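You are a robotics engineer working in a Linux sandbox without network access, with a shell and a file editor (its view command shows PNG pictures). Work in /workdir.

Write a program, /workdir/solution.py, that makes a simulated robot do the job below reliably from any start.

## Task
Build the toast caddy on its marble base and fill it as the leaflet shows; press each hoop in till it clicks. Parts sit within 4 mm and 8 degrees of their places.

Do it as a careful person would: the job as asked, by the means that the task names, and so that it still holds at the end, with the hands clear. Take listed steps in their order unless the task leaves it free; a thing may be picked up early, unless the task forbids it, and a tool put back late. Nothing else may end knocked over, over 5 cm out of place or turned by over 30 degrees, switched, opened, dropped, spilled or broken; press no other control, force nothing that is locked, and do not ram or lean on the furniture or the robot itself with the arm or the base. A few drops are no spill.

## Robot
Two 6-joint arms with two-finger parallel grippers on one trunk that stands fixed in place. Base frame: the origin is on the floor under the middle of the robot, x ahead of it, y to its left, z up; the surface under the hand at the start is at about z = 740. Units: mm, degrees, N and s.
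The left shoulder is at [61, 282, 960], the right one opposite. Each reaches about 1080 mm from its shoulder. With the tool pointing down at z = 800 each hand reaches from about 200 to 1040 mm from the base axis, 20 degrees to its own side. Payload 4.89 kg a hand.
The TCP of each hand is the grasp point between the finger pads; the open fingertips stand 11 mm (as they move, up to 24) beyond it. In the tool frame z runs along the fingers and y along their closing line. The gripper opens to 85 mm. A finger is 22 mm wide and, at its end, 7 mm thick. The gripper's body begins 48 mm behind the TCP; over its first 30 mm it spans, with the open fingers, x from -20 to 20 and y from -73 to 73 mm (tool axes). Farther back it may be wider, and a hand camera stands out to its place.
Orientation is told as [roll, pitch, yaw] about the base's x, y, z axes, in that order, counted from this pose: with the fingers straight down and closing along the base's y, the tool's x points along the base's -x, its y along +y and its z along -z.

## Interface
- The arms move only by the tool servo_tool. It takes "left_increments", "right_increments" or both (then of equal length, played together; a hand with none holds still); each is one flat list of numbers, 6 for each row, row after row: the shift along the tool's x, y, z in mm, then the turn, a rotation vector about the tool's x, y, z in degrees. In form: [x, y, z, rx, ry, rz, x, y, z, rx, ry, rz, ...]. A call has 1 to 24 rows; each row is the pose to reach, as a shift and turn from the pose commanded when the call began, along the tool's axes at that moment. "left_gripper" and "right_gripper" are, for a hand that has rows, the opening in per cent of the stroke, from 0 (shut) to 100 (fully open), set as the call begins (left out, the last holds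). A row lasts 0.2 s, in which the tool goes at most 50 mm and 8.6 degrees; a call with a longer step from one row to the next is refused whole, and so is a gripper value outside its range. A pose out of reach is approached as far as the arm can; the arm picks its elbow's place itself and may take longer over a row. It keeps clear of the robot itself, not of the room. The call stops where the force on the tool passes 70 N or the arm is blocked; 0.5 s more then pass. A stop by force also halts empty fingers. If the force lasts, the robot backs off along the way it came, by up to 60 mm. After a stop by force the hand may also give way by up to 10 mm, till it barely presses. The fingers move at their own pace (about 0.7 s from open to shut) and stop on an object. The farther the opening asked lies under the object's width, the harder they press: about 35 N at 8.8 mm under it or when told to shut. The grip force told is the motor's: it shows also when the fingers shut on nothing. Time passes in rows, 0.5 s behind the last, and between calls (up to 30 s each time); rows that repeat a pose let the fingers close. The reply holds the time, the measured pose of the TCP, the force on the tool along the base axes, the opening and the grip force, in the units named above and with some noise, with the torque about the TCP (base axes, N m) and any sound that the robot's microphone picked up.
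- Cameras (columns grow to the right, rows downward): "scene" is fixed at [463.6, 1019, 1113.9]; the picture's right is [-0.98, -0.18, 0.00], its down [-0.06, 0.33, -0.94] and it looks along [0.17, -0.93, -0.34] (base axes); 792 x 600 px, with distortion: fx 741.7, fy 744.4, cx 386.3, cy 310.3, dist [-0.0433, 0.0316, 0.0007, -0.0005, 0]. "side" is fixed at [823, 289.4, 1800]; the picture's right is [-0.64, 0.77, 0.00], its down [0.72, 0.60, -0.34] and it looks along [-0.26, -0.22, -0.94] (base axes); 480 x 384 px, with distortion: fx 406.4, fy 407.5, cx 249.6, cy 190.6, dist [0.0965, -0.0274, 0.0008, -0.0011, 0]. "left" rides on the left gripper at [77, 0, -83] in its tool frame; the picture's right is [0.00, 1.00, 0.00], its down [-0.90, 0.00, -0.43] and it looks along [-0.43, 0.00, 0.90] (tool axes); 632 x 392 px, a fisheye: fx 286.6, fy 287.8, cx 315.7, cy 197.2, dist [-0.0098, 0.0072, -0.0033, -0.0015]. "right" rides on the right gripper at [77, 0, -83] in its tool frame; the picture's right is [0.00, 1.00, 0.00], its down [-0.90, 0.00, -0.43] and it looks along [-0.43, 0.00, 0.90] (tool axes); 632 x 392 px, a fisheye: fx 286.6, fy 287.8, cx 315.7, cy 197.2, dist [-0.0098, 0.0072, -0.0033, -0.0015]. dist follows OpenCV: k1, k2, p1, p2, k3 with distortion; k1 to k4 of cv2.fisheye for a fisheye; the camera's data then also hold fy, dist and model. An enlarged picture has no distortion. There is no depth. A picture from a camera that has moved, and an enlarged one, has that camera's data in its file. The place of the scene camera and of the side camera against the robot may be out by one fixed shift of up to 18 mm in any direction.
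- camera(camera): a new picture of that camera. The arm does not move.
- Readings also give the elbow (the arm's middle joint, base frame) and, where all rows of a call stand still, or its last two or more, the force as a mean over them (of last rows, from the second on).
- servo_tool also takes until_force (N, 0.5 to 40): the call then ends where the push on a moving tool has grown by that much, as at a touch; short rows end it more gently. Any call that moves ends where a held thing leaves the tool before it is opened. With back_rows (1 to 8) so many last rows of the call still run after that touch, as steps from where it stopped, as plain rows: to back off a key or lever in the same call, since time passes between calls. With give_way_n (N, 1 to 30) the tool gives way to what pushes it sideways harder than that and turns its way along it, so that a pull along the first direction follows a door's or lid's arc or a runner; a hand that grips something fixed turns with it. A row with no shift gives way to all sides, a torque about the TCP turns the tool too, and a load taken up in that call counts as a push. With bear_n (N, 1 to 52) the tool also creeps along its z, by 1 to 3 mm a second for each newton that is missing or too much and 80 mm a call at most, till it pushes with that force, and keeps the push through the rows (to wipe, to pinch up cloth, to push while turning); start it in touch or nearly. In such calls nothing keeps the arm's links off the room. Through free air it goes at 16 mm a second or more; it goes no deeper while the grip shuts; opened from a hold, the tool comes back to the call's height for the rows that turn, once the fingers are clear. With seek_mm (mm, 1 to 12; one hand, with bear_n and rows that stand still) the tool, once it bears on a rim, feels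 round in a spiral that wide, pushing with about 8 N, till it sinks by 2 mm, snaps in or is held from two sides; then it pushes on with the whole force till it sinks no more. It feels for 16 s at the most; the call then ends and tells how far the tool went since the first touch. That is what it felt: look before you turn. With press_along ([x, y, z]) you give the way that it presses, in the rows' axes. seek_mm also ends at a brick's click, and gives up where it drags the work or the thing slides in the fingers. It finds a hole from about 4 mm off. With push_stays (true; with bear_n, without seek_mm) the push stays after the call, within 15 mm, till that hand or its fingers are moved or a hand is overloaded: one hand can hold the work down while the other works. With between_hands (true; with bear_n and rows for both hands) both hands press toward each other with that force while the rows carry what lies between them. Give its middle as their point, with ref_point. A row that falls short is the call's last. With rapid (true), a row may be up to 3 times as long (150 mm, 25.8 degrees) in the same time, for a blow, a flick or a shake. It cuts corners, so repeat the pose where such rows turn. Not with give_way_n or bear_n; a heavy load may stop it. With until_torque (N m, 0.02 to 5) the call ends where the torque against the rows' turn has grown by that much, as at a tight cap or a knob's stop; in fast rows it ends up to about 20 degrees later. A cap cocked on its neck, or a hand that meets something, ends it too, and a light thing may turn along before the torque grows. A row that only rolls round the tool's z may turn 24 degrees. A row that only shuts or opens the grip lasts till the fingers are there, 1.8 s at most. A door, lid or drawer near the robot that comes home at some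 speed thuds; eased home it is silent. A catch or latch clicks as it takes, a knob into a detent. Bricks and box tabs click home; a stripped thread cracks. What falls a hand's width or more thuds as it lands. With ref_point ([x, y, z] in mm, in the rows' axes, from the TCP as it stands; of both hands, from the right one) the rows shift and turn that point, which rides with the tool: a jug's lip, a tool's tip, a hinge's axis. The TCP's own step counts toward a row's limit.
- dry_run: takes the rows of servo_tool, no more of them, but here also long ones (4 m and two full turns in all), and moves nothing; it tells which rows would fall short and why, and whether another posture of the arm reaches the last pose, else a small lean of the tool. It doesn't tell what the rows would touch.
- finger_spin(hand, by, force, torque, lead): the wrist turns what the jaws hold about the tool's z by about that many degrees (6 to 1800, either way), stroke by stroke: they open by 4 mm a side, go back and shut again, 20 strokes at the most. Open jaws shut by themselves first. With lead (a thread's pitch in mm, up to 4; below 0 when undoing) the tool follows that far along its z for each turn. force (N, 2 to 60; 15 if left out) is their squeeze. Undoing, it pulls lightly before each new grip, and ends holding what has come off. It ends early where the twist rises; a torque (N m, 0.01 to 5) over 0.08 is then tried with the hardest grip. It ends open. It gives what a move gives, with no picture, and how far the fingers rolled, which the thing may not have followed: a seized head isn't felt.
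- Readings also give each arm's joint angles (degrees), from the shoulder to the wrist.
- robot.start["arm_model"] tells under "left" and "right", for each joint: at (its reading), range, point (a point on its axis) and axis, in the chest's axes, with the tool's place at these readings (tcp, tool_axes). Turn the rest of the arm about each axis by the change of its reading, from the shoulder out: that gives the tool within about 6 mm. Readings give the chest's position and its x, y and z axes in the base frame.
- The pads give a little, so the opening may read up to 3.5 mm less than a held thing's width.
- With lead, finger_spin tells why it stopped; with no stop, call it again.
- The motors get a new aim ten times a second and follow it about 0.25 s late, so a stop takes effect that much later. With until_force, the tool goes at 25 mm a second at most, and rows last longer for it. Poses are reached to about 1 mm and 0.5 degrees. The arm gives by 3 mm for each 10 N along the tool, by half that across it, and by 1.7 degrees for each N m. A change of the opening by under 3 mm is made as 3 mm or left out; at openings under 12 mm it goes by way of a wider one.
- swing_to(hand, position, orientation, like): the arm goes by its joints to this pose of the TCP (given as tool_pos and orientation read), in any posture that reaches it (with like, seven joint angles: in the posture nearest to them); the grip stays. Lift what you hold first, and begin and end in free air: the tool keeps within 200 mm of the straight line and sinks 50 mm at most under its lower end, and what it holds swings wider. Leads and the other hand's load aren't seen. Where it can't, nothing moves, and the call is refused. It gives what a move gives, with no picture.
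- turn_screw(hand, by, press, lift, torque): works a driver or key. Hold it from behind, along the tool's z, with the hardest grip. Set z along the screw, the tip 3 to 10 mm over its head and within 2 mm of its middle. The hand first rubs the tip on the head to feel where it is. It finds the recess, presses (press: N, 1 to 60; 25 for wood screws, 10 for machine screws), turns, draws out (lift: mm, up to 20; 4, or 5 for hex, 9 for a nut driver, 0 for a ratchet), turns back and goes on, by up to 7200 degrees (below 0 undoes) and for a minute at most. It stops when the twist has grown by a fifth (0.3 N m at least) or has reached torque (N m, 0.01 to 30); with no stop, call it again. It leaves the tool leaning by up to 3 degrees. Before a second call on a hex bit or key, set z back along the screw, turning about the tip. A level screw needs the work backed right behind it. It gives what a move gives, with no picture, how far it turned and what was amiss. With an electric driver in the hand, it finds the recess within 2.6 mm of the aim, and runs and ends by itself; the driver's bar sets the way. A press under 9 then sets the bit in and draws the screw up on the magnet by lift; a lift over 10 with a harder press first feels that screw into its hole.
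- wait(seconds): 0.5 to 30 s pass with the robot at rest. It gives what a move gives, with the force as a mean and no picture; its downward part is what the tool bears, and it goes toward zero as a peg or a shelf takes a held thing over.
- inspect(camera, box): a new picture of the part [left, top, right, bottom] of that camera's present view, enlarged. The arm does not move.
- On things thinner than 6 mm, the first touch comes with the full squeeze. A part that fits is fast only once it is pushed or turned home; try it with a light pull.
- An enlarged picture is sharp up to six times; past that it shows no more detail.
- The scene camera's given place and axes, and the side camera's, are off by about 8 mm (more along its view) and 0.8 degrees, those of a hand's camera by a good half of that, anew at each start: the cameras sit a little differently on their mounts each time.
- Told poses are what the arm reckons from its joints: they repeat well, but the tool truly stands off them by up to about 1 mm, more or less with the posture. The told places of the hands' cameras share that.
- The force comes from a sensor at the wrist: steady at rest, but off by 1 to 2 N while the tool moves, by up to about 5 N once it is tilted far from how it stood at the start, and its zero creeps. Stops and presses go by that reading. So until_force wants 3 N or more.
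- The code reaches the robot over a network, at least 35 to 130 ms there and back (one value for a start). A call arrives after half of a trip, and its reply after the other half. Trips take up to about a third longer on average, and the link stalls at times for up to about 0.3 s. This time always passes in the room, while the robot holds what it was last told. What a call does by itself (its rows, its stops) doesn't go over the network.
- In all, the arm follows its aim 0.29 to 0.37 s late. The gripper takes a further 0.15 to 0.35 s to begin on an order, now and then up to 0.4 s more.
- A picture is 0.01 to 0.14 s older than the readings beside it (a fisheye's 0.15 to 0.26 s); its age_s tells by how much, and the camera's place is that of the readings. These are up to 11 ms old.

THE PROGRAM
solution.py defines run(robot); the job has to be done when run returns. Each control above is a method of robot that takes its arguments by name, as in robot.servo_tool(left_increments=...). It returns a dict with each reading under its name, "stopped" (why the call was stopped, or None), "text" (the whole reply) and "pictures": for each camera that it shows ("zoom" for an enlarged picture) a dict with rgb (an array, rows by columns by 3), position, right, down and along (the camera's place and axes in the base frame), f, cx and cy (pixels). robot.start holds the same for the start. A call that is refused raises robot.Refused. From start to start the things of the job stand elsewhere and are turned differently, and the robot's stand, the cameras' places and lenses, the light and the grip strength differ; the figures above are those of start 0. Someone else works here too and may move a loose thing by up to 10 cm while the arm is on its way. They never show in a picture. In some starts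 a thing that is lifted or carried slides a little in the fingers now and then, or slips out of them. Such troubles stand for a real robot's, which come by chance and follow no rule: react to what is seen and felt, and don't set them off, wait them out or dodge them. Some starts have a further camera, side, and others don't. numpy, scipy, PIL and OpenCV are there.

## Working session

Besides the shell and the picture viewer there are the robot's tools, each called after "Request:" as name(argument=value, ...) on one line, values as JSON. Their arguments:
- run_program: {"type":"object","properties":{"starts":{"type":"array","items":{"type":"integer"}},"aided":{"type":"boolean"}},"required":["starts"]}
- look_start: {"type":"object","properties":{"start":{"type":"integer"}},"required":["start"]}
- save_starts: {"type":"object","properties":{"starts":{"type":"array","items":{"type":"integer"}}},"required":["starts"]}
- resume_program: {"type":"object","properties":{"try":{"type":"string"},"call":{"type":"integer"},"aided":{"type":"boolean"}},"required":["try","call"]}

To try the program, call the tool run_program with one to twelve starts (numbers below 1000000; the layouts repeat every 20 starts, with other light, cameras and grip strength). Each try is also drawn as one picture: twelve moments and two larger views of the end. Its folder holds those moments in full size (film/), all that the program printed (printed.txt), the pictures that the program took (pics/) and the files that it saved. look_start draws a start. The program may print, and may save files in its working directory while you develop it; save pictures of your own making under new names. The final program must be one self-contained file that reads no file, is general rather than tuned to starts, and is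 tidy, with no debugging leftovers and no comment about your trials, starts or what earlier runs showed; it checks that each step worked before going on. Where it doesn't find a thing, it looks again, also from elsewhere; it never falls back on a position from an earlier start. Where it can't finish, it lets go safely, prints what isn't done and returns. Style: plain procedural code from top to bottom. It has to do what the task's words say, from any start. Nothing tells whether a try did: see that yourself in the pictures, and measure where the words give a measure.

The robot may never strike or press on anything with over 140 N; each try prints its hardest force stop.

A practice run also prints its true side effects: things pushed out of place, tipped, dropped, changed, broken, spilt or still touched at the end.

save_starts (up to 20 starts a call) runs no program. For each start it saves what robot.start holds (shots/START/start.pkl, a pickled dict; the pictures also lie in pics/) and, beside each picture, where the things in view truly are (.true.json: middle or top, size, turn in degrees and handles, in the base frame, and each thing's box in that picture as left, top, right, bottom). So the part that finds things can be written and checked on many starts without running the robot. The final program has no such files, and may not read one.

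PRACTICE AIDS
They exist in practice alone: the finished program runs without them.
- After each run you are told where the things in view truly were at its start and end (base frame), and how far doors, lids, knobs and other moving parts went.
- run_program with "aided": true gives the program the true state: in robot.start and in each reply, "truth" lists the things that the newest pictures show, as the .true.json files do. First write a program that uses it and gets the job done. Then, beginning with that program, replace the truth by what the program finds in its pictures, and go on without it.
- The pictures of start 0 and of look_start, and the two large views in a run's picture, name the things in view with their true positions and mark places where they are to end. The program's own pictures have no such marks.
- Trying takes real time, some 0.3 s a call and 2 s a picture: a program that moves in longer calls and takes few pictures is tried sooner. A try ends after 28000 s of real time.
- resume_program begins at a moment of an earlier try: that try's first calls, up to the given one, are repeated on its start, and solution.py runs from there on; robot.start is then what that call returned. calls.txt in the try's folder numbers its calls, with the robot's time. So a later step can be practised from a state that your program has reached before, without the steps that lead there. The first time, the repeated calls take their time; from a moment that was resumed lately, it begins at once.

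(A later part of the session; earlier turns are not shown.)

Request:
run_program(starts=[120,121,122,123,124,125,126,127,128,129,130,131], aided=true)

```text
start 120: the program ran to its end; ended at 474 s after 303 calls; force stops 0; side effects: none; picture: runs/031_start120/film.png
truly, at the start (base frame, mm): marble caddy base middle [670.0, 97.0, 751.0], turned -4.0 degrees; red jam pot middle [499.0, 416.0, 762.0], turned -93.0 degrees; blue butter pot middle [599.0, 571.0, 762.0], turned -144.0 degrees; toast triangle middle [675.0, -106.0, 788.0], turned 0.0 degrees; toast triangle middle [675.0, -172.0, 788.0], turned 0.0 degrees; toast triangle middle [675.0, -238.0, 788.0], turned 0.0 degrees; toast triangle middle [675.0, -304.0, 788.0], turned 0.0 degrees; copper hoop middle [634.0, 485.0, 783.0], turned 0.0 degrees; copper hoop middle [634.0, 435.0, 783.0], turned 0.0 degrees; copper hoop middle [634.0, 385.0, 783.0], turned 0.0 degrees; copper hoop middle [634.0, 335.0, 783.0], turned 0.0 degrees; copper hoop middle [634.0, 285.0, 783.0], turned 0.0 degrees; black parts board middle [694.0, 385.0, 752.0], turned -90.0 degrees; blue cooling board middle [694.0, -205.0, 759.0], turned -90.0 degrees; leaflet middle [959.0, 113.0, 873.0], turned -93.0 degrees
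truly, at the end (base frame, mm): marble caddy base middle [669.0, 97.0, 751.0], turned -4.0 degrees; red jam pot middle [663.0, 14.0, 768.0], turned 58.0 degrees; blue butter pot middle [675.0, 180.0, 768.0], turned 122.0 degrees; toast triangle middle [672.0, 133.0, 800.0], turned -4.0 degrees; toast triangle middle [670.0, 109.0, 800.0], turned -4.0 degrees; toast triangle middle [668.0, 86.0, 800.0], turned -4.0 degrees; toast triangle middle [666.0, 61.0, 800.0], turned -4.0 degrees; copper hoop middle [666.0, 49.0, 779.0], turned -4.0 degrees; copper hoop middle [668.0, 73.0, 779.0], turned -4.0 degrees; copper hoop middle [669.0, 97.0, 779.0], turned -5.0 degrees; copper hoop middle [671.0, 121.0, 779.0], turned -4.0 degrees; copper hoop middle [673.0, 145.0, 779.0], turned -4.0 degrees; napkin middle [676.0, -470.0, 763.0], its own corners [[683.0, -485.0, 741.0], [739.0, -551.0, 745.0], [752.0, -479.0, 771.0], [557.0, -383.0, 743.0]], 23% lying open; black parts board middle [694.0, 385.0, 752.0], turned -90.0 degrees
474 The caddy is built and filled.

start 121: the program ran to its end; ended at 507 s after 312 calls; force stops 0; side effects: none; picture: runs/031_start121/film.png
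truly, at the start (base frame, mm): marble caddy base middle [654.0, -17.0, 751.0], turned 2.0 degrees; red jam pot middle [776.0, 102.0, 762.0], turned 2.0 degrees; blue butter pot middle [775.0, 313.0, 772.0], turned 8.0 degrees; toast triangle middle [674.0, -207.0, 788.0], turned 0.0 degrees; toast triangle middle [674.0, -273.0, 788.0], turned 0.0 degrees; toast triangle middle [674.0, -339.0, 788.0], turned 0.0 degrees; toast triangle middle [674.0, -405.0, 788.0], turned 0.0 degrees; copper hoop middle [623.0, 396.0, 783.0], turned 1.0 degrees; copper hoop middle [625.0, 346.0, 783.0], turned 1.0 degrees; copper hoop middle [626.0, 296.0, 783.0], turned 1.0 degrees; copper hoop middle [627.0, 246.0, 783.0], turned 1.0 degrees; copper hoop middle [628.0, 196.0, 783.0], turned 1.0 degrees; black parts board middle [686.0, 297.0, 752.0], turned -89.0 degrees; blue cooling board middle [693.0, -306.0, 759.0], turned -90.0 degrees; napkin middle [676.0, -570.0, 763.0], its own corners [[683.0, -585.0, 741.0], [739.0, -651.0, 745.0], [752.0, -579.0, 771.0], [557.0, -483.0, 743.0]], 23% lying open; leaflet middle [954.0, -4.0, 873.0], turned -90.0 degrees
truly, at the end (base frame, mm): marble caddy base middle [653.0, -17.0, 751.0], turned 2.0 degrees; red jam pot middle [657.0, -101.0, 768.0], turned -30.0 degrees; blue butter pot middle [649.0, 66.0, 768.0], turned -76.0 degrees; toast triangle middle [651.0, 20.0, 800.0], turned 3.0 degrees; toast triangle middle [652.0, -4.0, 800.0], turned 3.0 degrees; toast triangle middle [653.0, -28.0, 800.0], turned 3.0 degrees; toast triangle middle [655.0, -52.0, 800.0], turned 3.0 degrees; copper hoop middle [655.0, -65.0, 779.0], turned 2.0 degrees; copper hoop middle [654.0, -41.0, 779.0], turned 2.0 degrees; copper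 hoop middle [653.0, -17.0, 779.0], turned 2.0 degrees; copper hoop middle [652.0, 7.0, 779.0], turned 2.0 degrees; copper hoop middle [651.0, 31.0, 779.0], turned 2.0 degrees; napkin middle [676.0, -570.0, 763.0], its own corners [[683.0, -585.0, 741.0], [739.0, -651.0, 745.0], [752.0, -579.0, 771.0], [557.0, -483.0, 743.0]], 23% lying open; black parts board middle [686.0, 297.0, 752.0], turned -89.0 degrees; blue cooling board middle [693.0, -306.0, 759.0], turned -90.0 degrees
507 The caddy is built and filled.

start 122: the program ran to its end; ended at 458 s after 293 calls; force stops 0; side effects: none; picture: runs/031_start122/film.png
truly, at the start (base frame, mm): marble caddy base middle [586.0, -71.0, 751.0], turned 2.0 degrees; red jam pot middle [539.0, 416.0, 767.0], turned -171.0 degrees; blue butter pot middle [687.0, 361.0, 772.0], turned 22.0 degrees; toast triangle middle [575.0, -256.0, 788.0], turned 0.0 degrees; toast triangle middle [575.0, -322.0, 788.0], turned 0.0 degrees; toast triangle middle [575.0, -388.0, 788.0], turned 0.0 degrees; toast triangle middle [575.0, -454.0, 788.0], turned 0.0 degrees; copper hoop middle [531.0, 349.0, 783.0], turned -3.0 degrees; copper hoop middle [529.0, 299.0, 783.0], turned -3.0 degrees; copper hoop middle [526.0, 249.0, 783.0], turned -3.0 degrees; copper hoop middle [523.0, 200.0, 783.0], turned -3.0 degrees; copper hoop middle [520.0, 150.0, 783.0], turned -3.0 degrees; black parts board middle [586.0, 246.0, 752.0], turned -93.0 degrees; blue cooling board middle [594.0, -355.0, 759.0], turned -90.0 degrees; napkin middle [577.0, -620.0, 763.0], its own corners [[583.0, -635.0, 741.0], [640.0, -701.0, 745.0], [652.0, -629.0, 771.0], [457.0, -533.0, 743.0]], 23% lying open; leaflet middle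 [858.0, -53.0, 873.0], turned -90.0 degrees
truly, at the end (base frame, mm): marble caddy base middle [585.0, -71.0, 751.0], turned 2.0 degrees; red jam pot middle [587.0, -155.0, 768.0], turned -81.0 degrees; blue butter pot middle [583.0, 12.0, 768.0], turned -62.0 degrees; toast triangle middle [585.0, -34.0, 800.0], turned 2.0 degrees; toast triangle middle [586.0, -57.0, 800.0], turned 2.0 degrees; toast triangle middle [586.0, -82.0, 800.0], turned 3.0 degrees; toast triangle middle [587.0, -105.0, 800.0], turned 2.0 degrees; copper hoop middle [587.0, -119.0, 779.0], turned 2.0 degrees; copper hoop middle [586.0, -95.0, 779.0], turned 2.0 degrees; copper hoop middle [585.0, -71.0, 779.0], turned 2.0 degrees; copper hoop middle [585.0, -47.0, 779.0], turned 1.0 degrees; copper hoop middle [584.0, -23.0, 779.0], turned 2.0 degrees; napkin middle [577.0, -620.0, 763.0], its own corners [[583.0, -635.0, 741.0], [640.0, -701.0, 745.0], [652.0, -629.0, 771.0], [457.0, -533.0, 743.0]], 23% lying open; blue cooling board middle [594.0, -355.0, 759.0], turned -90.0 degrees; black parts board middle [586.0, 246.0, 752.0], turned -93.0 degrees
458 The caddy is built and filled.

start 123: the program ran to its end; ended at 513 s after 314 calls; force stops 0; side effects: none; picture: runs/031_start123/film.png
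truly, at the start (base frame, mm): marble caddy base middle [568.0, 26.0, 751.0], turned 0.0 degrees; red jam pot middle [675.0, 174.0, 767.0], turned -171.0 degrees; blue butter pot middle [640.0, 258.0, 772.0], turned 98.0 degrees; toast triangle middle [575.0, -156.0, 788.0], turned 0.0 degrees; toast triangle middle [575.0, -222.0, 788.0], turned 0.0 degrees; toast triangle middle [575.0, -288.0, 788.0], turned 0.0 degrees; toast triangle middle [575.0, -354.0, 788.0], turned 0.0 degrees; copper hoop middle [530.0, 445.0, 783.0], turned 0.0 degrees; copper hoop middle [530.0, 395.0, 783.0], turned 0.0 degrees; copper hoop middle [530.0, 345.0, 783.0], turned 0.0 degrees; copper hoop middle [530.0, 295.0, 783.0], turned 0.0 degrees; copper hoop middle [530.0, 245.0, 783.0], turned 0.0 degrees; black parts board middle [590.0, 345.0, 752.0], turned -90.0 degrees; blue cooling board middle [594.0, -255.0, 759.0], turned -90.0 degrees; leaflet middle [860.0, 24.0, 873.0], turned -90.0 degrees; napkin middle [576.0, -520.0, 763.0], its own corners [[583.0, -535.0, 741.0], [639.0, -601.0, 745.0], [652.0, -529.0, 771.0], [457.0, -433.0, 743.0]], 23% lying open
truly, at the end (base frame, mm): marble caddy base middle [568.0, 26.0, 751.0], turned 0.0 degrees; red jam pot middle [567.0, -58.0, 768.0], turned -82.0 degrees; blue butter pot middle [569.0, 108.0, 768.0], turned 7.0 degrees; toast triangle middle [570.0, 63.0, 800.0], turned 0.0 degrees; toast triangle middle [570.0, 39.0, 800.0], turned 0.0 degrees; toast triangle middle [569.0, 15.0, 800.0], turned 0.0 degrees; toast triangle middle [569.0, -10.0, 800.0], turned 0.0 degrees; copper hoop middle [568.0, -22.0, 779.0], turned -1.0 degrees; copper hoop middle [568.0, 2.0, 779.0], turned -1.0 degrees; copper hoop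 middle [568.0, 26.0, 779.0], turned -1.0 degrees; copper hoop middle [568.0, 50.0, 779.0], turned -1.0 degrees; copper hoop middle [569.0, 74.0, 779.0], turned -1.0 degrees; napkin middle [576.0, -520.0, 763.0], its own corners [[583.0, -535.0, 741.0], [639.0, -601.0, 745.0], [652.0, -529.0, 771.0], [457.0, -433.0, 743.0]], 23% lying open; black parts board middle [590.0, 345.0, 752.0], turned -90.0 degrees; blue cooling board middle [594.0, -255.0, 759.0], turned -90.0 degrees
256 butter pot: the pot is not where it was
513 The caddy is built and filled.

start 124: the program ran to its end; ended at 565 s after 335 calls; force stops 0; side effects: none; picture: runs/031_start124/film.png
truly, at the start (base frame, mm): marble caddy base middle [645.0, -5.0, 751.0], turned 11.0 degrees; red jam pot middle [501.0, 173.0, 762.0], turned 91.0 degrees; blue butter pot middle [529.0, 256.0, 768.0], turned 83.0 degrees; toast triangle middle [665.0, -202.0, 788.0], turned -3.0 degrees; toast triangle middle [661.0, -268.0, 788.0], turned -3.0 degrees; toast triangle middle [657.0, -334.0, 788.0], turned -3.0 degrees; toast triangle middle [653.0, -399.0, 788.0], turned -3.0 degrees; copper hoop middle [634.0, 385.0, 783.0], turned 0.0 degrees; copper hoop middle [634.0, 335.0, 783.0], turned 0.0 degrees; copper hoop middle [634.0, 285.0, 783.0], turned 0.0 degrees; copper hoop middle [634.0, 235.0, 783.0], turned 0.0 degrees; copper hoop middle [634.0, 185.0, 783.0], turned 0.0 degrees; blue cooling board middle [678.0, -302.0, 759.0], turned -93.0 degrees; black parts board middle [694.0, 285.0, 752.0], turned -90.0 degrees; napkin middle [677.0, -570.0, 763.0], its own corners [[683.0, -585.0, 741.0], [740.0, -651.0, 745.0], [752.0, -579.0, 771.0], [557.0, -483.0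, 743.0]], 23% lying open
truly, at the end (base frame, mm): marble caddy base middle [644.0, -4.0, 751.0], turned 11.0 degrees; red jam pot middle [660.0, -86.0, 768.0], turned -179.0 degrees; blue butter pot middle [629.0, 78.0, 768.0], turned -2.0 degrees; toast triangle middle [638.0, 31.0, 800.0], turned 11.0 degrees; toast triangle middle [642.0, 9.0, 800.0], turned 10.0 degrees; toast triangle middle [647.0, -17.0, 800.0], turned 11.0 degrees; toast triangle middle [650.0, -40.0, 800.0], turned 12.0 degrees; copper hoop middle [653.0, -52.0, 779.0], turned 10.0 degrees; copper hoop middle [649.0, -28.0, 779.0], turned 11.0 degrees; copper hoop middle [644.0, -4.0, 779.0], turned 11.0 degrees; copper hoop middle [640.0, 19.0, 779.0], turned 11.0 degrees; copper hoop middle [635.0, 43.0, 779.0], turned 11.0 degrees; napkin middle [677.0, -570.0, 763.0], its own corners [[683.0, -585.0, 741.0], [740.0, -651.0, 745.0], [752.0, -579.0, 771.0], [557.0, -483.0, 743.0]], 23% lying open; blue cooling board middle [678.0, -302.0, 759.0], turned -93.0 degrees; black parts board middle [694.0, 285.0, 752.0], turned -90.0 degrees
507 slice 4: the toast does not go in
529 slice 4: the toast does not go in
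565 The caddy is built and filled.

start 125: the program ran to its end; ended at 532 s after 327 calls; force stops 0; side effects: none; picture: runs/031_start125/film.png
truly, at the start (base frame, mm): marble caddy base middle [648.0, -54.0, 751.0], turned -2.0 degrees; red jam pot middle [533.0, -30.0, 762.0], turned 81.0 degrees; blue butter pot middle [603.0, 404.0, 767.0], turned 153.0 degrees; toast triangle middle [610.0, -249.0, 788.0], turned -4.0 degrees; toast triangle middle [605.0, -315.0, 788.0], turned -4.0 degrees; toast triangle middle [600.0, -380.0, 788.0], turned -4.0 degrees; toast triangle middle [596.0, -446.0, 788.0], turned -4.0 degrees; copper hoop middle [584.0, 335.0, 783.0], turned 0.0 degrees; copper hoop middle [584.0, 285.0, 783.0], turned 0.0 degrees; copper hoop middle [584.0, 235.0, 783.0], turned 0.0 degrees; copper hoop middle [584.0, 185.0, 783.0], turned 0.0 degrees; copper hoop middle [584.0, 135.0, 783.0], turned 0.0 degrees; blue cooling board middle [622.0, -349.0, 759.0], turned -94.0 degrees; black parts board middle [644.0, 235.0, 752.0], turned -90.0 degrees; napkin middle [627.0, -620.0, 763.0], its own corners [[633.0, -635.0, 741.0], [690.0, -701.0, 745.0], [702.0, -629.0, 771.0], [507.0, -533.0, 743.0]], 23% lying open
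truly, at the end (base frame, mm): marble caddy base middle [648.0, -55.0, 751.0], turned -2.0 degrees; red jam pot middle [644.0, -138.0, 768.0], turned 169.0 degrees; blue butter pot middle [650.0, 28.0, 768.0], turned 62.0 degrees; toast triangle middle [649.0, -17.0, 800.0], turned -2.0 degrees; toast triangle middle [644.0, -39.0, 800.0], turned -3.0 degrees; toast triangle middle [600.0, -380.0, 788.0], turned -4.0 degrees; toast triangle middle [596.0, -446.0, 788.0], turned -4.0 degrees; copper hoop middle [646.0, -103.0, 779.0], turned -2.0 degrees; copper hoop middle [647.0, -79.0, 779.0], turned -2.0 degrees; copper hoop middle [648.0, -55.0, 779.0], turned -2.0 degrees; copper hoop middle [649.0, -31.0, 779.0], turned -3.0 degrees; copper hoop middle [650.0, -7.0, 779.0], turned -2.0 degrees; napkin middle [627.0, -620.0, 763.0], its own corners [[633.0, -635.0, 741.0], [690.0, -701.0, 745.0], [702.0, -629.0, 771.0], [507.0, -533.0, 743.0]], 23% lying open; blue cooling board middle [622.0, -349.0, 759.0], turned -94.0 degrees; black parts board middle [644.0, 235.0, 752.0], turned -90.0 degrees
406 slice 2: the toast does not sit in its place
422 slice 2: the hand met something on its way down
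438 slice 2: the hand met something on its way down
455 slice 2: the hand met something on its way down
472 slice 2: the hand met something on its way down
488 slice 2: the hand met something on its way down
505 slice 2: the hand met something on its way down
521 slice 2: the hand met something on its way down
532 Not done: slice 2, slice 3, slice 4

start 126: the program ran to its end; ended at 468 s after 301 calls; force stops 0; side effects: none; picture: runs/031_start126/film.png
truly, at the start (base frame, mm): marble caddy base middle [644.0, -2.0, 751.0], turned 7.0 degrees; red jam pot middle [697.0, 245.0, 772.0], turned 61.0 degrees; blue butter pot middle [705.0, 413.0, 772.0], turned 84.0 degrees; toast triangle middle [596.0, -202.0, 788.0], turned 4.0 degrees; toast triangle middle [601.0, -268.0, 788.0], turned 4.0 degrees; toast triangle middle [606.0, -334.0, 788.0], turned 4.0 degrees; toast triangle middle [611.0, -399.0, 788.0], turned 4.0 degrees; copper hoop middle [584.0, 385.0, 783.0], turned 0.0 degrees; copper hoop middle [584.0, 335.0, 783.0], turned 0.0 degrees; copper hoop middle [584.0, 285.0, 783.0], turned 0.0 degrees; copper hoop middle [584.0, 235.0, 783.0], turned 0.0 degrees; copper hoop middle [584.0, 185.0, 783.0], turned 0.0 degrees; black parts board middle [644.0, 285.0, 752.0], turned -90.0 degrees; blue cooling board middle [623.0, -299.0, 759.0], turned -86.0 degrees; leaflet middle [896.0, -10.0, 873.0], turned -90.0 degrees; napkin middle [626.0, -570.0, 763.0], its own corners [[633.0, -585.0, 741.0], [689.0, -651.0, 745.0], [702.0, -579.0, 771.0], [507.0, -483.0, 743.0]], 23% lying open
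truly, at the end (base frame, mm): marble caddy base middle [644.0, -2.0, 751.0], turned 7.0 degrees; red jam pot middle [654.0, -85.0, 768.0], turned 162.0 degrees; blue butter pot middle [634.0, 81.0, 768.0], turned 5.0 degrees; toast triangle middle [639.0, 35.0, 800.0], turned 7.0 degrees; toast triangle middle [643.0, 10.0, 800.0], turned 7.0 degrees; toast triangle middle [645.0, -14.0, 800.0], turned 7.0 degrees; toast triangle middle [647.0, -38.0, 800.0], turned 7.0 degrees; copper hoop middle [650.0, -50.0, 779.0], turned 7.0 degrees; copper hoop middle [647.0, -26.0, 779.0], turned 7.0 degrees; copper hoop middle [644.0, -2.0, 779.0], turned 7.0 degrees; copper hoop middle [641.0, 22.0, 779.0], turned 7.0 degrees; copper hoop middle [638.0, 46.0, 779.0], turned 7.0 degrees; napkin middle [626.0, -570.0, 763.0], its own corners [[633.0, -585.0, 741.0], [689.0, -651.0, 745.0], [702.0, -579.0, 771.0], [507.0, -483.0, 743.0]], 23% lying open; blue cooling board middle [623.0, -299.0, 759.0], turned -86.0 degrees; black parts board middle [644.0, 285.0, 752.0], turned -90.0 degrees
468 The caddy is built and filled.

start 127: the program ran to its end; ended at 498 s after 313 calls; force stops 0; side effects: none; picture: runs/031_start127/film.png
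truly, at the start (base frame, mm): marble caddy base middle [675.0, 37.0, 751.0], turned 8.0 degrees; red jam pot middle [720.0, 389.0, 772.0], turned 104.0 degrees; blue butter pot middle [600.0, 519.0, 762.0], turned -23.0 degrees; toast triangle middle [675.0, -156.0, 788.0], turned 0.0 degrees; toast triangle middle [675.0, -222.0, 788.0], turned 0.0 degrees; toast triangle middle [675.0, -288.0, 788.0], turned 0.0 degrees; toast triangle middle [675.0, -354.0, 788.0], turned 0.0 degrees; copper hoop middle [634.0, 435.0, 783.0], turned 0.0 degrees; copper hoop middle [634.0, 385.0, 783.0], turned 0.0 degrees; copper hoop middle [634.0, 335.0, 783.0], turned 0.0 degrees; copper hoop middle [634.0, 285.0, 783.0], turned 0.0 degrees; copper hoop middle [634.0, 235.0, 783.0], turned 0.0 degrees; blue cooling board middle [694.0, -255.0, 759.0], turned -90.0 degrees; black parts board middle [694.0, 335.0, 752.0], turned -90.0 degrees
truly, at the end (base frame, mm): marble caddy base middle [675.0, 37.0, 751.0], turned 8.0 degrees; red jam pot middle [687.0, -45.0, 768.0], turned -159.0 degrees; blue butter pot middle [662.0, 119.0, 768.0], turned -107.0 degrees; toast triangle middle [669.0, 74.0, 800.0], turned 9.0 degrees; toast triangle middle [672.0, 50.0, 800.0], turned 9.0 degrees; toast triangle middle [675.0, 26.0, 800.0], turned 9.0 degrees; toast triangle middle [678.0, 2.0, 800.0], turned 9.0 degrees; copper hoop middle [682.0, -10.0, 779.0], turned 8.0 degrees; copper hoop middle [678.0, 14.0, 779.0], turned 9.0 degrees; copper hoop middle [675.0, 37.0, 779.0], turned 9.0 degrees; copper hoop middle [671.0, 61.0, 779.0], turned 8.0 degrees; copper hoop middle [668.0, 85.0, 779.0], turned 8.0 degrees; napkin middle [676.0, -520.0, 763.0], its own corners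 [[683.0, -535.0, 741.0], [739.0, -601.0, 745.0], [752.0, -529.0, 771.0], [557.0, -433.0, 743.0]], 23% lying open; black parts board middle [694.0, 335.0, 752.0], turned -90.0 degrees; blue cooling board middle [694.0, -255.0, 759.0], turned -90.0 degrees
245 butter pot: the pot is not where it was
498 The caddy is built and filled.

start 128: the program ran to its end; ended at 470 s after 286 calls; force stops 0; side effects: none; picture: runs/031_start128/film.png
truly, at the start (base frame, mm): marble caddy base middle [578.0, 147.0, 751.0], turned -8.0 degrees; red jam pot middle [465.0, 259.0, 762.0], turned -28.0 degrees; blue butter pot middle [463.0, 535.0, 772.0], turned 177.0 degrees; toast triangle middle [560.0, -59.0, 788.0], turned 0.0 degrees; toast triangle middle [560.0, -125.0, 788.0], turned 0.0 degrees; toast triangle middle [559.0, -191.0, 788.0], turned 0.0 degrees; toast triangle middle [559.0, -257.0, 788.0], turned 0.0 degrees; copper hoop middle [534.0, 535.0, 783.0], turned 0.0 degrees; copper hoop middle [534.0, 485.0, 783.0], turned 0.0 degrees; copper hoop middle [534.0, 435.0, 783.0], turned 0.0 degrees; copper hoop middle [534.0, 385.0, 783.0], turned 0.0 degrees; copper hoop middle [534.0, 335.0, 783.0], turned 0.0 degrees; black parts board middle [594.0, 435.0, 752.0], turned -90.0 degrees; blue cooling board middle [579.0, -158.0, 759.0], turned -90.0 degrees; napkin middle [576.0, -420.0, 763.0], its own corners [[583.0, -435.0, 741.0], [639.0, -501.0, 745.0], [652.0, -429.0, 771.0], [457.0, -333.0, 743.0]], 23% lying open; leaflet middle [856.0, 137.0, 873.0], turned -91.0 degrees
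truly, at the end (base frame, mm): marble caddy base middle [577.0, 147.0, 751.0], turned -8.0 degrees; red jam pot middle [566.0, 65.0, 768.0], turned 51.0 degrees; blue butter pot middle [589.0, 230.0, 768.0], turned 82.0 degrees; toast triangle middle [583.0, 184.0, 800.0], turned -7.0 degrees; toast triangle middle [579.0, 160.0, 800.0], turned -8.0 degrees; toast triangle middle [576.0, 137.0, 800.0], turned -8.0 degrees; toast triangle middle [572.0, 113.0, 800.0], turned -8.0 degrees; copper hoop middle [570.0, 100.0, 779.0], turned -8.0 degrees; copper hoop middle [574.0, 124.0, 779.0], turned -8.0 degrees; copper hoop middle [577.0, 147.0, 779.0], turned -8.0 degrees; copper hoop middle [581.0, 171.0, 779.0], turned -9.0 degrees; copper hoop middle [584.0, 195.0, 779.0], turned -8.0 degrees; napkin middle [576.0, -420.0, 763.0], its own corners [[583.0, -435.0, 741.0], [639.0, -501.0, 745.0], [652.0, -429.0, 771.0], [457.0, -333.0, 743.0]], 23% lying open; black parts board middle [594.0, 435.0, 752.0], turned -90.0 degrees
470 The caddy is built and filled.

start 129: the program ran to its end; ended at 488 s after 310 calls; force stops 0; side effects: none; picture: runs/031_start129/film.png
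truly, at the start (base frame, mm): marble caddy base middle [598.0, 51.0, 751.0], turned -18.0 degrees; red jam pot middle [759.0, 23.0, 762.0], turned 3.0 degrees; blue butter pot middle [445.0, 405.0, 762.0], turned -95.0 degrees; toast triangle middle [625.0, -156.0, 788.0], turned 0.0 degrees; toast triangle middle [625.0, -222.0, 788.0], turned 0.0 degrees; toast triangle middle [625.0, -288.0, 788.0], turned 0.0 degrees; toast triangle middle [625.0, -354.0, 788.0], turned 0.0 degrees; copper hoop middle [582.0, 465.0, 783.0], turned -2.0 degrees; copper hoop middle [580.0, 416.0, 783.0], turned -2.0 degrees; copper hoop middle [578.0, 366.0, 783.0], turned -2.0 degrees; copper hoop middle [576.0, 316.0, 783.0], turned -2.0 degrees; copper hoop middle [574.0, 266.0, 783.0], turned -2.0 degrees; blue cooling board middle [644.0, -255.0, 759.0], turned -90.0 degrees; napkin middle [627.0, -520.0, 763.0], its own corners [[633.0, -535.0, 741.0], [690.0, -601.0, 745.0], [702.0, -529.0, 771.0], [507.0, -433.0, 743.0]], 23% lying open; black parts board middle [638.0, 363.0, 752.0], turned -92.0 degrees; leaflet middle [900.0, 56.0, 873.0], turned -90.0 degrees
truly, at the end (base frame, mm): marble caddy base middle [597.0, 51.0, 751.0], turned -18.0 degrees; red jam pot middle [572.0, -28.0, 768.0], turned 76.0 degrees; blue butter pot middle [623.0, 130.0, 768.0], turned -117.0 degrees; toast triangle middle [610.0, 86.0, 800.0], turned -18.0 degrees; toast triangle middle [601.0, 62.0, 800.0], turned -18.0 degrees; toast triangle middle [594.0, 40.0, 800.0], turned -18.0 degrees; toast triangle middle [586.0, 17.0, 800.0], turned -18.0 degrees; copper hoop middle [582.0, 5.0, 779.0], turned -19.0 degrees; copper hoop middle [590.0, 28.0, 779.0], turned -18.0 degrees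; copper hoop middle [597.0, 51.0, 779.0], turned -18.0 degrees; copper hoop middle [605.0, 74.0, 779.0], turned -18.0 degrees; copper hoop middle [612.0, 97.0, 779.0], turned -18.0 degrees; napkin middle [627.0, -520.0, 763.0], its own corners [[633.0, -535.0, 741.0], [690.0, -601.0, 745.0], [702.0, -529.0, 771.0], [507.0, -433.0, 743.0]], 23% lying open; black parts board middle [638.0, 363.0, 752.0], turned -92.0 degrees; blue cooling board middle [644.0, -255.0, 759.0], turned -90.0 degrees
488 The caddy is built and filled.

start 130: the program ran to its end; ended at 478 s after 305 calls; force stops 0; side effects: none; picture: runs/031_start130/film.png
truly, at the start (base frame, mm): marble caddy base middle [718.0, 133.0, 751.0], turned -6.0 degrees; red jam pot middle [607.0, 172.0, 762.0], turned -102.0 degrees; blue butter pot middle [866.0, 533.0, 772.0], turned -25.0 degrees; toast triangle middle [725.0, -56.0, 788.0], turned 0.0 degrees; toast triangle middle [725.0, -122.0, 788.0], turned 0.0 degrees; toast triangle middle [725.0, -188.0, 788.0], turned 0.0 degrees; toast triangle middle [725.0, -254.0, 788.0], turned 0.0 degrees; copper hoop middle [667.0, 532.0, 783.0], turned 3.0 degrees; copper hoop middle [670.0, 482.0, 783.0], turned 3.0 degrees; copper hoop middle [673.0, 433.0, 783.0], turned 3.0 degrees; copper hoop middle [676.0, 383.0, 783.0], turned 3.0 degrees; copper hoop middle [679.0, 333.0, 783.0], turned 3.0 degrees; blue cooling board middle [744.0, -155.0, 759.0], turned -90.0 degrees; black parts board middle [733.0, 436.0, 752.0], turned -87.0 degrees
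truly, at the end (base frame, mm): marble caddy base middle [718.0, 133.0, 751.0], turned -6.0 degrees; red jam pot middle [709.0, 50.0, 768.0], turned -17.0 degrees; blue butter pot middle [727.0, 215.0, 768.0], turned -121.0 degrees; toast triangle middle [722.0, 169.0, 800.0], turned -6.0 degrees; toast triangle middle [719.0, 145.0, 800.0], turned -5.0 degrees; toast triangle middle [716.0, 121.0, 800.0], turned -5.0 degrees; toast triangle middle [713.0, 97.0, 800.0], turned -5.0 degrees; copper hoop middle [713.0, 85.0, 779.0], turned -5.0 degrees; copper hoop middle [716.0, 109.0, 779.0], turned -6.0 degrees; copper hoop middle [718.0, 133.0, 779.0], turned -6.0 degrees; copper hoop middle [720.0, 156.0, 779.0], turned -6.0 degrees; copper hoop middle [723.0, 180.0, 779.0], turned -6.0 degrees; napkin middle [726.0, -420.0, 763.0], its own corners [[733.0, -435.0, 741.0], [789.0, -501.0, 745.0], [802.0, -429.0, 771.0], [607.0, -333.0, 743.0]], 23% lying open; black parts board middle [733.0, 436.0, 752.0], turned -87.0 degrees
478 The caddy is built and filled.

start 131: the program ran to its end; ended at 450 s after 294 calls; force stops 0; side effects: none; picture: runs/031_start131/film.png
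truly, at the start (base frame, mm): marble caddy base middle [694.0, 59.0, 751.0], turned 15.0 degrees; red jam pot middle [555.0, 106.0, 762.0], turned -89.0 degrees; blue butter pot middle [775.0, 452.0, 772.0], turned -146.0 degrees; toast triangle middle [657.0, -143.0, 788.0], turned -2.0 degrees; toast triangle middle [654.0, -209.0, 788.0], turned -2.0 degrees; toast triangle middle [651.0, -275.0, 788.0], turned -2.0 degrees; toast triangle middle [649.0, -341.0, 788.0], turned -2.0 degrees; copper hoop middle [625.0, 459.0, 783.0], turned -1.0 degrees; copper hoop middle [624.0, 409.0, 783.0], turned -1.0 degrees; copper hoop middle [622.0, 359.0, 783.0], turned -1.0 degrees; copper hoop middle [621.0, 309.0, 783.0], turned -1.0 degrees; copper hoop middle [620.0, 259.0, 783.0], turned -1.0 degrees; blue cooling board middle [672.0, -243.0, 759.0], turned -92.0 degrees; napkin middle [677.0, -520.0, 763.0], its own corners [[683.0, -535.0, 741.0], [740.0, -601.0, 745.0], [752.0, -529.0, 771.0], [557.0, -433.0, 743.0]], 23% lying open; black parts board middle [682.0, 357.0, 752.0], turned -91.0 degrees
truly, at the end (base frame, mm): marble caddy base middle [695.0, 60.0, 751.0], turned 15.0 degrees; red jam pot middle [716.0, -20.0, 768.0], turned 16.0 degrees; blue butter pot middle [674.0, 140.0, 768.0], turned 138.0 degrees; toast triangle middle [685.0, 96.0, 800.0], turned 15.0 degrees; toast triangle middle [691.0, 73.0, 800.0], turned 16.0 degrees; toast triangle middle [698.0, 50.0, 800.0], turned 15.0 degrees; toast triangle middle [703.0, 26.0, 800.0], turned 16.0 degrees; copper hoop middle [707.0, 14.0, 779.0], turned 15.0 degrees; copper hoop middle [701.0, 37.0, 779.0], turned 15.0 degrees; copper hoop middle [695.0, 60.0, 779.0], turned 15.0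 degrees; copper hoop middle [688.0, 83.0, 779.0], turned 15.0 degrees; copper hoop middle [682.0, 107.0, 779.0], turned 16.0 degrees; napkin middle [677.0, -520.0, 763.0], its own corners [[683.0, -535.0, 741.0], [740.0, -601.0, 745.0], [752.0, -529.0, 771.0], [557.0, -433.0, 743.0]], 23% lying open; black parts board middle [682.0, 357.0, 752.0], turned -91.0 degrees; blue cooling board middle [672.0, -243.0, 759.0], turned -92.0 degrees
450 The caddy is built and filled.
```

```bash
cd /workdir && r=031_start125; n=$(grep -n "PRINT" runs/$r/log.txt | head -1 | cut -d: -f1); sed -n "$((n-34)),$((n+18))p" runs/$r/log.txt | cut -c1-235
```

```text
 375.7 #230   servo right 3 {} [656.2, -17.2, 872.1] [0.0, 0.0, -2.2] F [-0.5, -0.1, -1.2] w 15.2 0.0   
 375.7 #231 FIT106 refit_base base_outline [74] sup 0.76 [648.0, -53.0, 762.0] [-0.0, -0.0, -2.4] delta [-0.4, 0.3, -0.0] [-0.0, 0.0, 0.1] ERR [-0.0, 2.0, 0.0] true yaw -2.0 tilt 0
 375.7 #232 FIT107 registered base_outline [75] sup 0.61 [648.2, -54.1, 762.4] [-0.1, 0.1, -2.3] delta [0.2, -1.1, 0.3] [-0.1, 0.1, 0.0] ERR [0.2, 0.9, 0.4] true yaw -2.0 tilt 0
 375.7 #232 FIT108 fit_or_widen toast_outline [74, 75] sup 0.92 [649.2, -16.9, 761.7] [-0.7, -0.4, -2.4] delta [-0.2, 0.1, -0.4] [-0.7, -0.4, -0.0] ERR [-0.0, 0.6, -0.3] true yaw -2.0 tilt 0
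 375.7 #232 > install ['slice 2']
 378.9 #233   servo right 11 {'right_gripper': 100.0} [584.0, -346.3, 982.9] [-0.2, 10.0, -4.1] F [-0.2, 1.0, -0.8] w 84.8 0.1   
 378.9 #234 FIT109 find_toast toast_outline [76] sup 0.05 [610.1, -256.9, 750.1] [6.1, 0.0, -4.0] delta [0.7, -8.0, 0.0] [6.1, 0.0, -0.0] ERR [4.8, 54.0, -0.1] true yaw -4.0 tilt 0
 378.9 #234 FIT110 find_toast toast_outline [76] sup 0.98 [605.7, -313.6, 749.9] [0.6, -0.1, -4.1] delta [0.3, 1.2, -0.1] [0.6, -0.1, -0.1] ERR [0.6, 1.0, -0.1] true yaw -4.0 tilt 0
 378.9 #235 GRIP 1 right [605.7, -313.6, 749.9] [0.6, -0.1, -4.1] tool [ 612.5 -315.   835.9] yaw/tilt [-4.  1. -0.  0.] open 30.0 clear -9.4 cpu 0.0
 378.9 #235 > pick ['slice 2', 'right', 30.0]
 380.9 #236   servo right 5 {'right_gripper': 35.3} [611.9, -315.2, 901.4] [0.8, 0.1, -4.1] F [-0.5, -0.7, 0.1] w 30.4 0.0   
 384.8 #237   servo right 16 {'until_force': 5.0} [612.6, -315.3, 835.2] [0.8, 0.1, -4.1] F [0.4, 0.0, 0.5] w 30.4 0.1   
 384.8 #238 FIT111 pick toast_outline [77] sup 0.99 [605.7, -313.8, 749.9] [0.0, -0.2, -4.1] delta [0.0, -0.2, -0.0] [-0.5, -0.1, -0.1] ERR [0.6, 1.2, -0.1] true yaw -4.0 tilt 0
 386.2 #239   servo right 1 {'right_gripper': 12.6} [612.6, -315.3, 835.2] [0.8, 0.1, -4.1] F [0.2, -0.4, 0.7] w 10.8 1.3   
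 388.8 #240   servo right 9 {'until_force': 10} [612.8, -315.4, 866.9] [0.8, 0.1, -4.1] F [-0.2, 0.1, -1.2] w 10.8 1.4   
 388.8 #240 > put_in ['right', 'slice 2']
 390.5 #241   servo right 5 {} [612.8, -315.4, 935.3] [0.8, 0.1, -4.1] F [-0.5, 0.2, -0.5] w 10.8 1.3   
 393.0 #242   servo right 9 {} [655.3, -42.3, 934.6] [0.8, 0.2, -2.4] F [-0.3, -0.8, -0.3] w 10.8 1.3   
 393.0 #243 FIT112 refit_base base_outline [78] sup 0.76 [648.0, -53.5, 762.0] [-0.0, -0.0, -2.4] delta [0.1, -0.5, 0.0] [-0.0, -0.0, 0.0] ERR [0.0, 1.5, 0.0] true yaw -2.0 tilt 0
 394.5 #244   servo left 3 {'left_gripper': 100.0} [580.5, 99.0, 961.2] [0.3, -33.2, -64.3] F [-1.8, 0.2, 0.3] w 85.2 0.1   
 394.5 #244 > line_up ['right', 'slice 2']
 396.0 #245   servo right 4 {'until_force': 5.0} [656.3, -42.3, 928.4] [0.9, 0.2, -2.5] F [-0.5, 0.2, -0.2] w 10.8 1.4   
 396.0 #246 FIT113 refit_base base_outline [79] sup 0.77 [648.1, -53.4, 762.0] [-0.0, -0.0, -2.5] delta [0.0, 0.1, 0.0] [-0.0, -0.0, -0.1] ERR [0.1, 1.6, 0.0] true yaw -2.0 tilt 0
 396.0 #247 FIT114 registered base_outline [80] sup 0.65 [648.3, -54.5, 762.7] [-0.1, -0.0, -2.4] delta [0.3, -1.1, 0.6] [-0.1, -0.0, 0.1] ERR [0.3, 0.5, 0.7] true yaw -2.0 tilt 0
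 396.0 #247 FIT115 fit_or_widen toast_outline [79, 80] sup 0.86 [649.8, -42.4, 843.2] [-1.5, 0.4, -3.3] delta [0.7, -1.5, 0.0] [-1.6, 0.5, -0.8] ERR [1.2, 0.6, 0.1] true yaw -2.0 tilt 0
 397.6 #248   servo right 3 {} [654.4, -43.3, 927.6] [2.1, -0.1, -1.5] F [0.9, -0.2, -0.5] w 10.8 0.9   
 402.2 #249   servo right 19 {'until_force': 5.0} [654.9, -42.8, 847.2] [2.1, -0.1, -1.5] F [0.4, -0.1, 0.2] w 10.8 1.5   
 403.5 #250   servo right 1 {'right_gripper': 18.2} [654.9, -42.8, 847.2] [2.1, -0.1, -1.5] F [0.4, -0.2, -0.5] w 15.6 0.1   
 403.5 #250 > pose_in_seat ['right', 'slice 2']
 404.9 #251   servo right 3 {} [654.6, -43.2, 871.5] [2.1, -0.1, -1.5] F [-0.2, -0.1, -0.7] w 15.6 0.1   
 406.2 #252   servo right 3 {} [655.5, -41.9, 872.6] [-0.1, -0.2, -2.5] F [-0.8, 0.0, -1.0] w 15.6 0.0   
 406.2 #253 FIT116 refit_base base_outline [81] sup 0.68 [648.0, -53.3, 762.0] [-0.0, -0.0, -2.4] delta [-0.0, 0.1, -0.0] [-0.0, -0.0, 0.1] ERR [0.0, 1.7, 0.0] true yaw -2.0 tilt 0
 406.2 #254 FIT117 registered base_outline [82] sup 0.53 [648.3, -54.4, 762.9] [-0.1, 0.0, -2.4] delta [0.3, -1.0, 0.9] [-0.1, 0.0, 0.0] ERR [0.3, 0.6, 0.9] true yaw -2.0 tilt 0
 406.2 #254 FIT118 fit_or_widen toast_outline [81, 82] sup 0.84 [644.6, -38.3, 762.2] [-0.5, -0.8, -3.0] delta [-4.0, 2.9, 0.1] [-0.5, -0.8, -0.6] ERR [0.1, 1.1, 0.1] true yaw -3.0 tilt 0
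 406.2 #254 PRINT slice 2: the toast does not sit in its place
 406.2 #254 > recover []
 408.6 #255   servo left 6 {} [564.0, 133.7, 1019.3] [0.3, -33.2, -64.3] F [-1.9, -0.5, 0.5] w 85.2 0.0   
 411.9 #256   servo left 13 {} [480.5, 500.4, 1041.8] [0.1, 0.3, -0.3] F [0.0, -0.1, 0.1] w 85.2 0.1   
 411.9 #256 > install ['slice 2']
 411.9 #256 > pose_in_seat ['right', 'slice 2']
 413.3 #257   servo right 3 {} [655.5, -42.1, 871.6] [-0.1, -0.2, -2.5] F [-0.4, 0.3, -1.3] w 15.6 0.1   
 416.6 #258   servo left 13 {'left_gripper': 100.0} [581.2, 99.6, 960.4] [0.3, -33.2, -64.2] F [-2.0, -0.2, 1.0] w 85.2 0.0   
 416.6 #259 FIT119 refit_base base_outline [83] sup 0.70 [648.0, -53.6, 762.0] [-0.0, -0.0, -2.4] delta [-0.0, -0.3, -0.0] [-0.0, -0.0, 0.0] ERR [-0.0, 1.4, 0.0] true yaw -2.0 tilt 0
 416.6 #260 FIT120 registered base_outline [84] sup 0.56 [647.6, -54.5, 763.2] [-0.1, 0.0, -2.5] delta [-0.3, -0.9, 1.1] [-0.1, 0.0, -0.1] ERR [-0.4, 0.5, 1.2] true yaw -2.0 tilt 0
 416.6 #260 FIT121 fit_or_widen toast_outline [83, 84] sup 0.82 [644.7, -38.2, 762.1] [-0.4, -0.7, -2.8] delta [-4.0, 3.2, 0.1] [-0.4, -0.7, -0.5] ERR [0.2, 1.0, 0.1] true yaw -3.0 tilt 0
 416.6 #261 GRIP 1 right [644.7, -38.2, 762.1] [-0.4, -0.7, -2.8] tool [650.6 -38.  848.2] yaw/tilt [-3. -0. -1. -0.] open 30.0 clear 50.0 cpu 0.0
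 416.6 #261 > pick ['slice 2', 'right', 30.0]
 418.6 #262   servo right 4 {'right_gripper': 35.3} [649.7, -37.0, 913.3] [-0.3, -0.6, -2.8] F [0.7, -0.3, -1.2] w 29.6 0.0   
 422.0 #263   servo right 16 {'until_force': 5.0} [650.2, -38.1, 860.7] [-0.3, -0.6, -2.8] F [-0.5, -0.1, -0.7] w 29.6 0.0 stopped in row 14 (right hand): the force on the tool changed by as much as was asked; the commanded pose now   
 422.0 #263 PRINT slice 2: the hand met something on its way down
 422.0 #263 > recover []
 424.0 #264   servo left 6 {} [564.1, 134.4, 1019.0] [0.3, -33.2, -64.1] F [-1.4, -0.5, 0.0] w 85.2 0.0   
 427.3 #265   servo left 13 {} [480.5, 499.8, 1040.4] [0.0, 0.0, -0.1] F [0.2, 0.3, -0.3] w 85.2 0.0   
```

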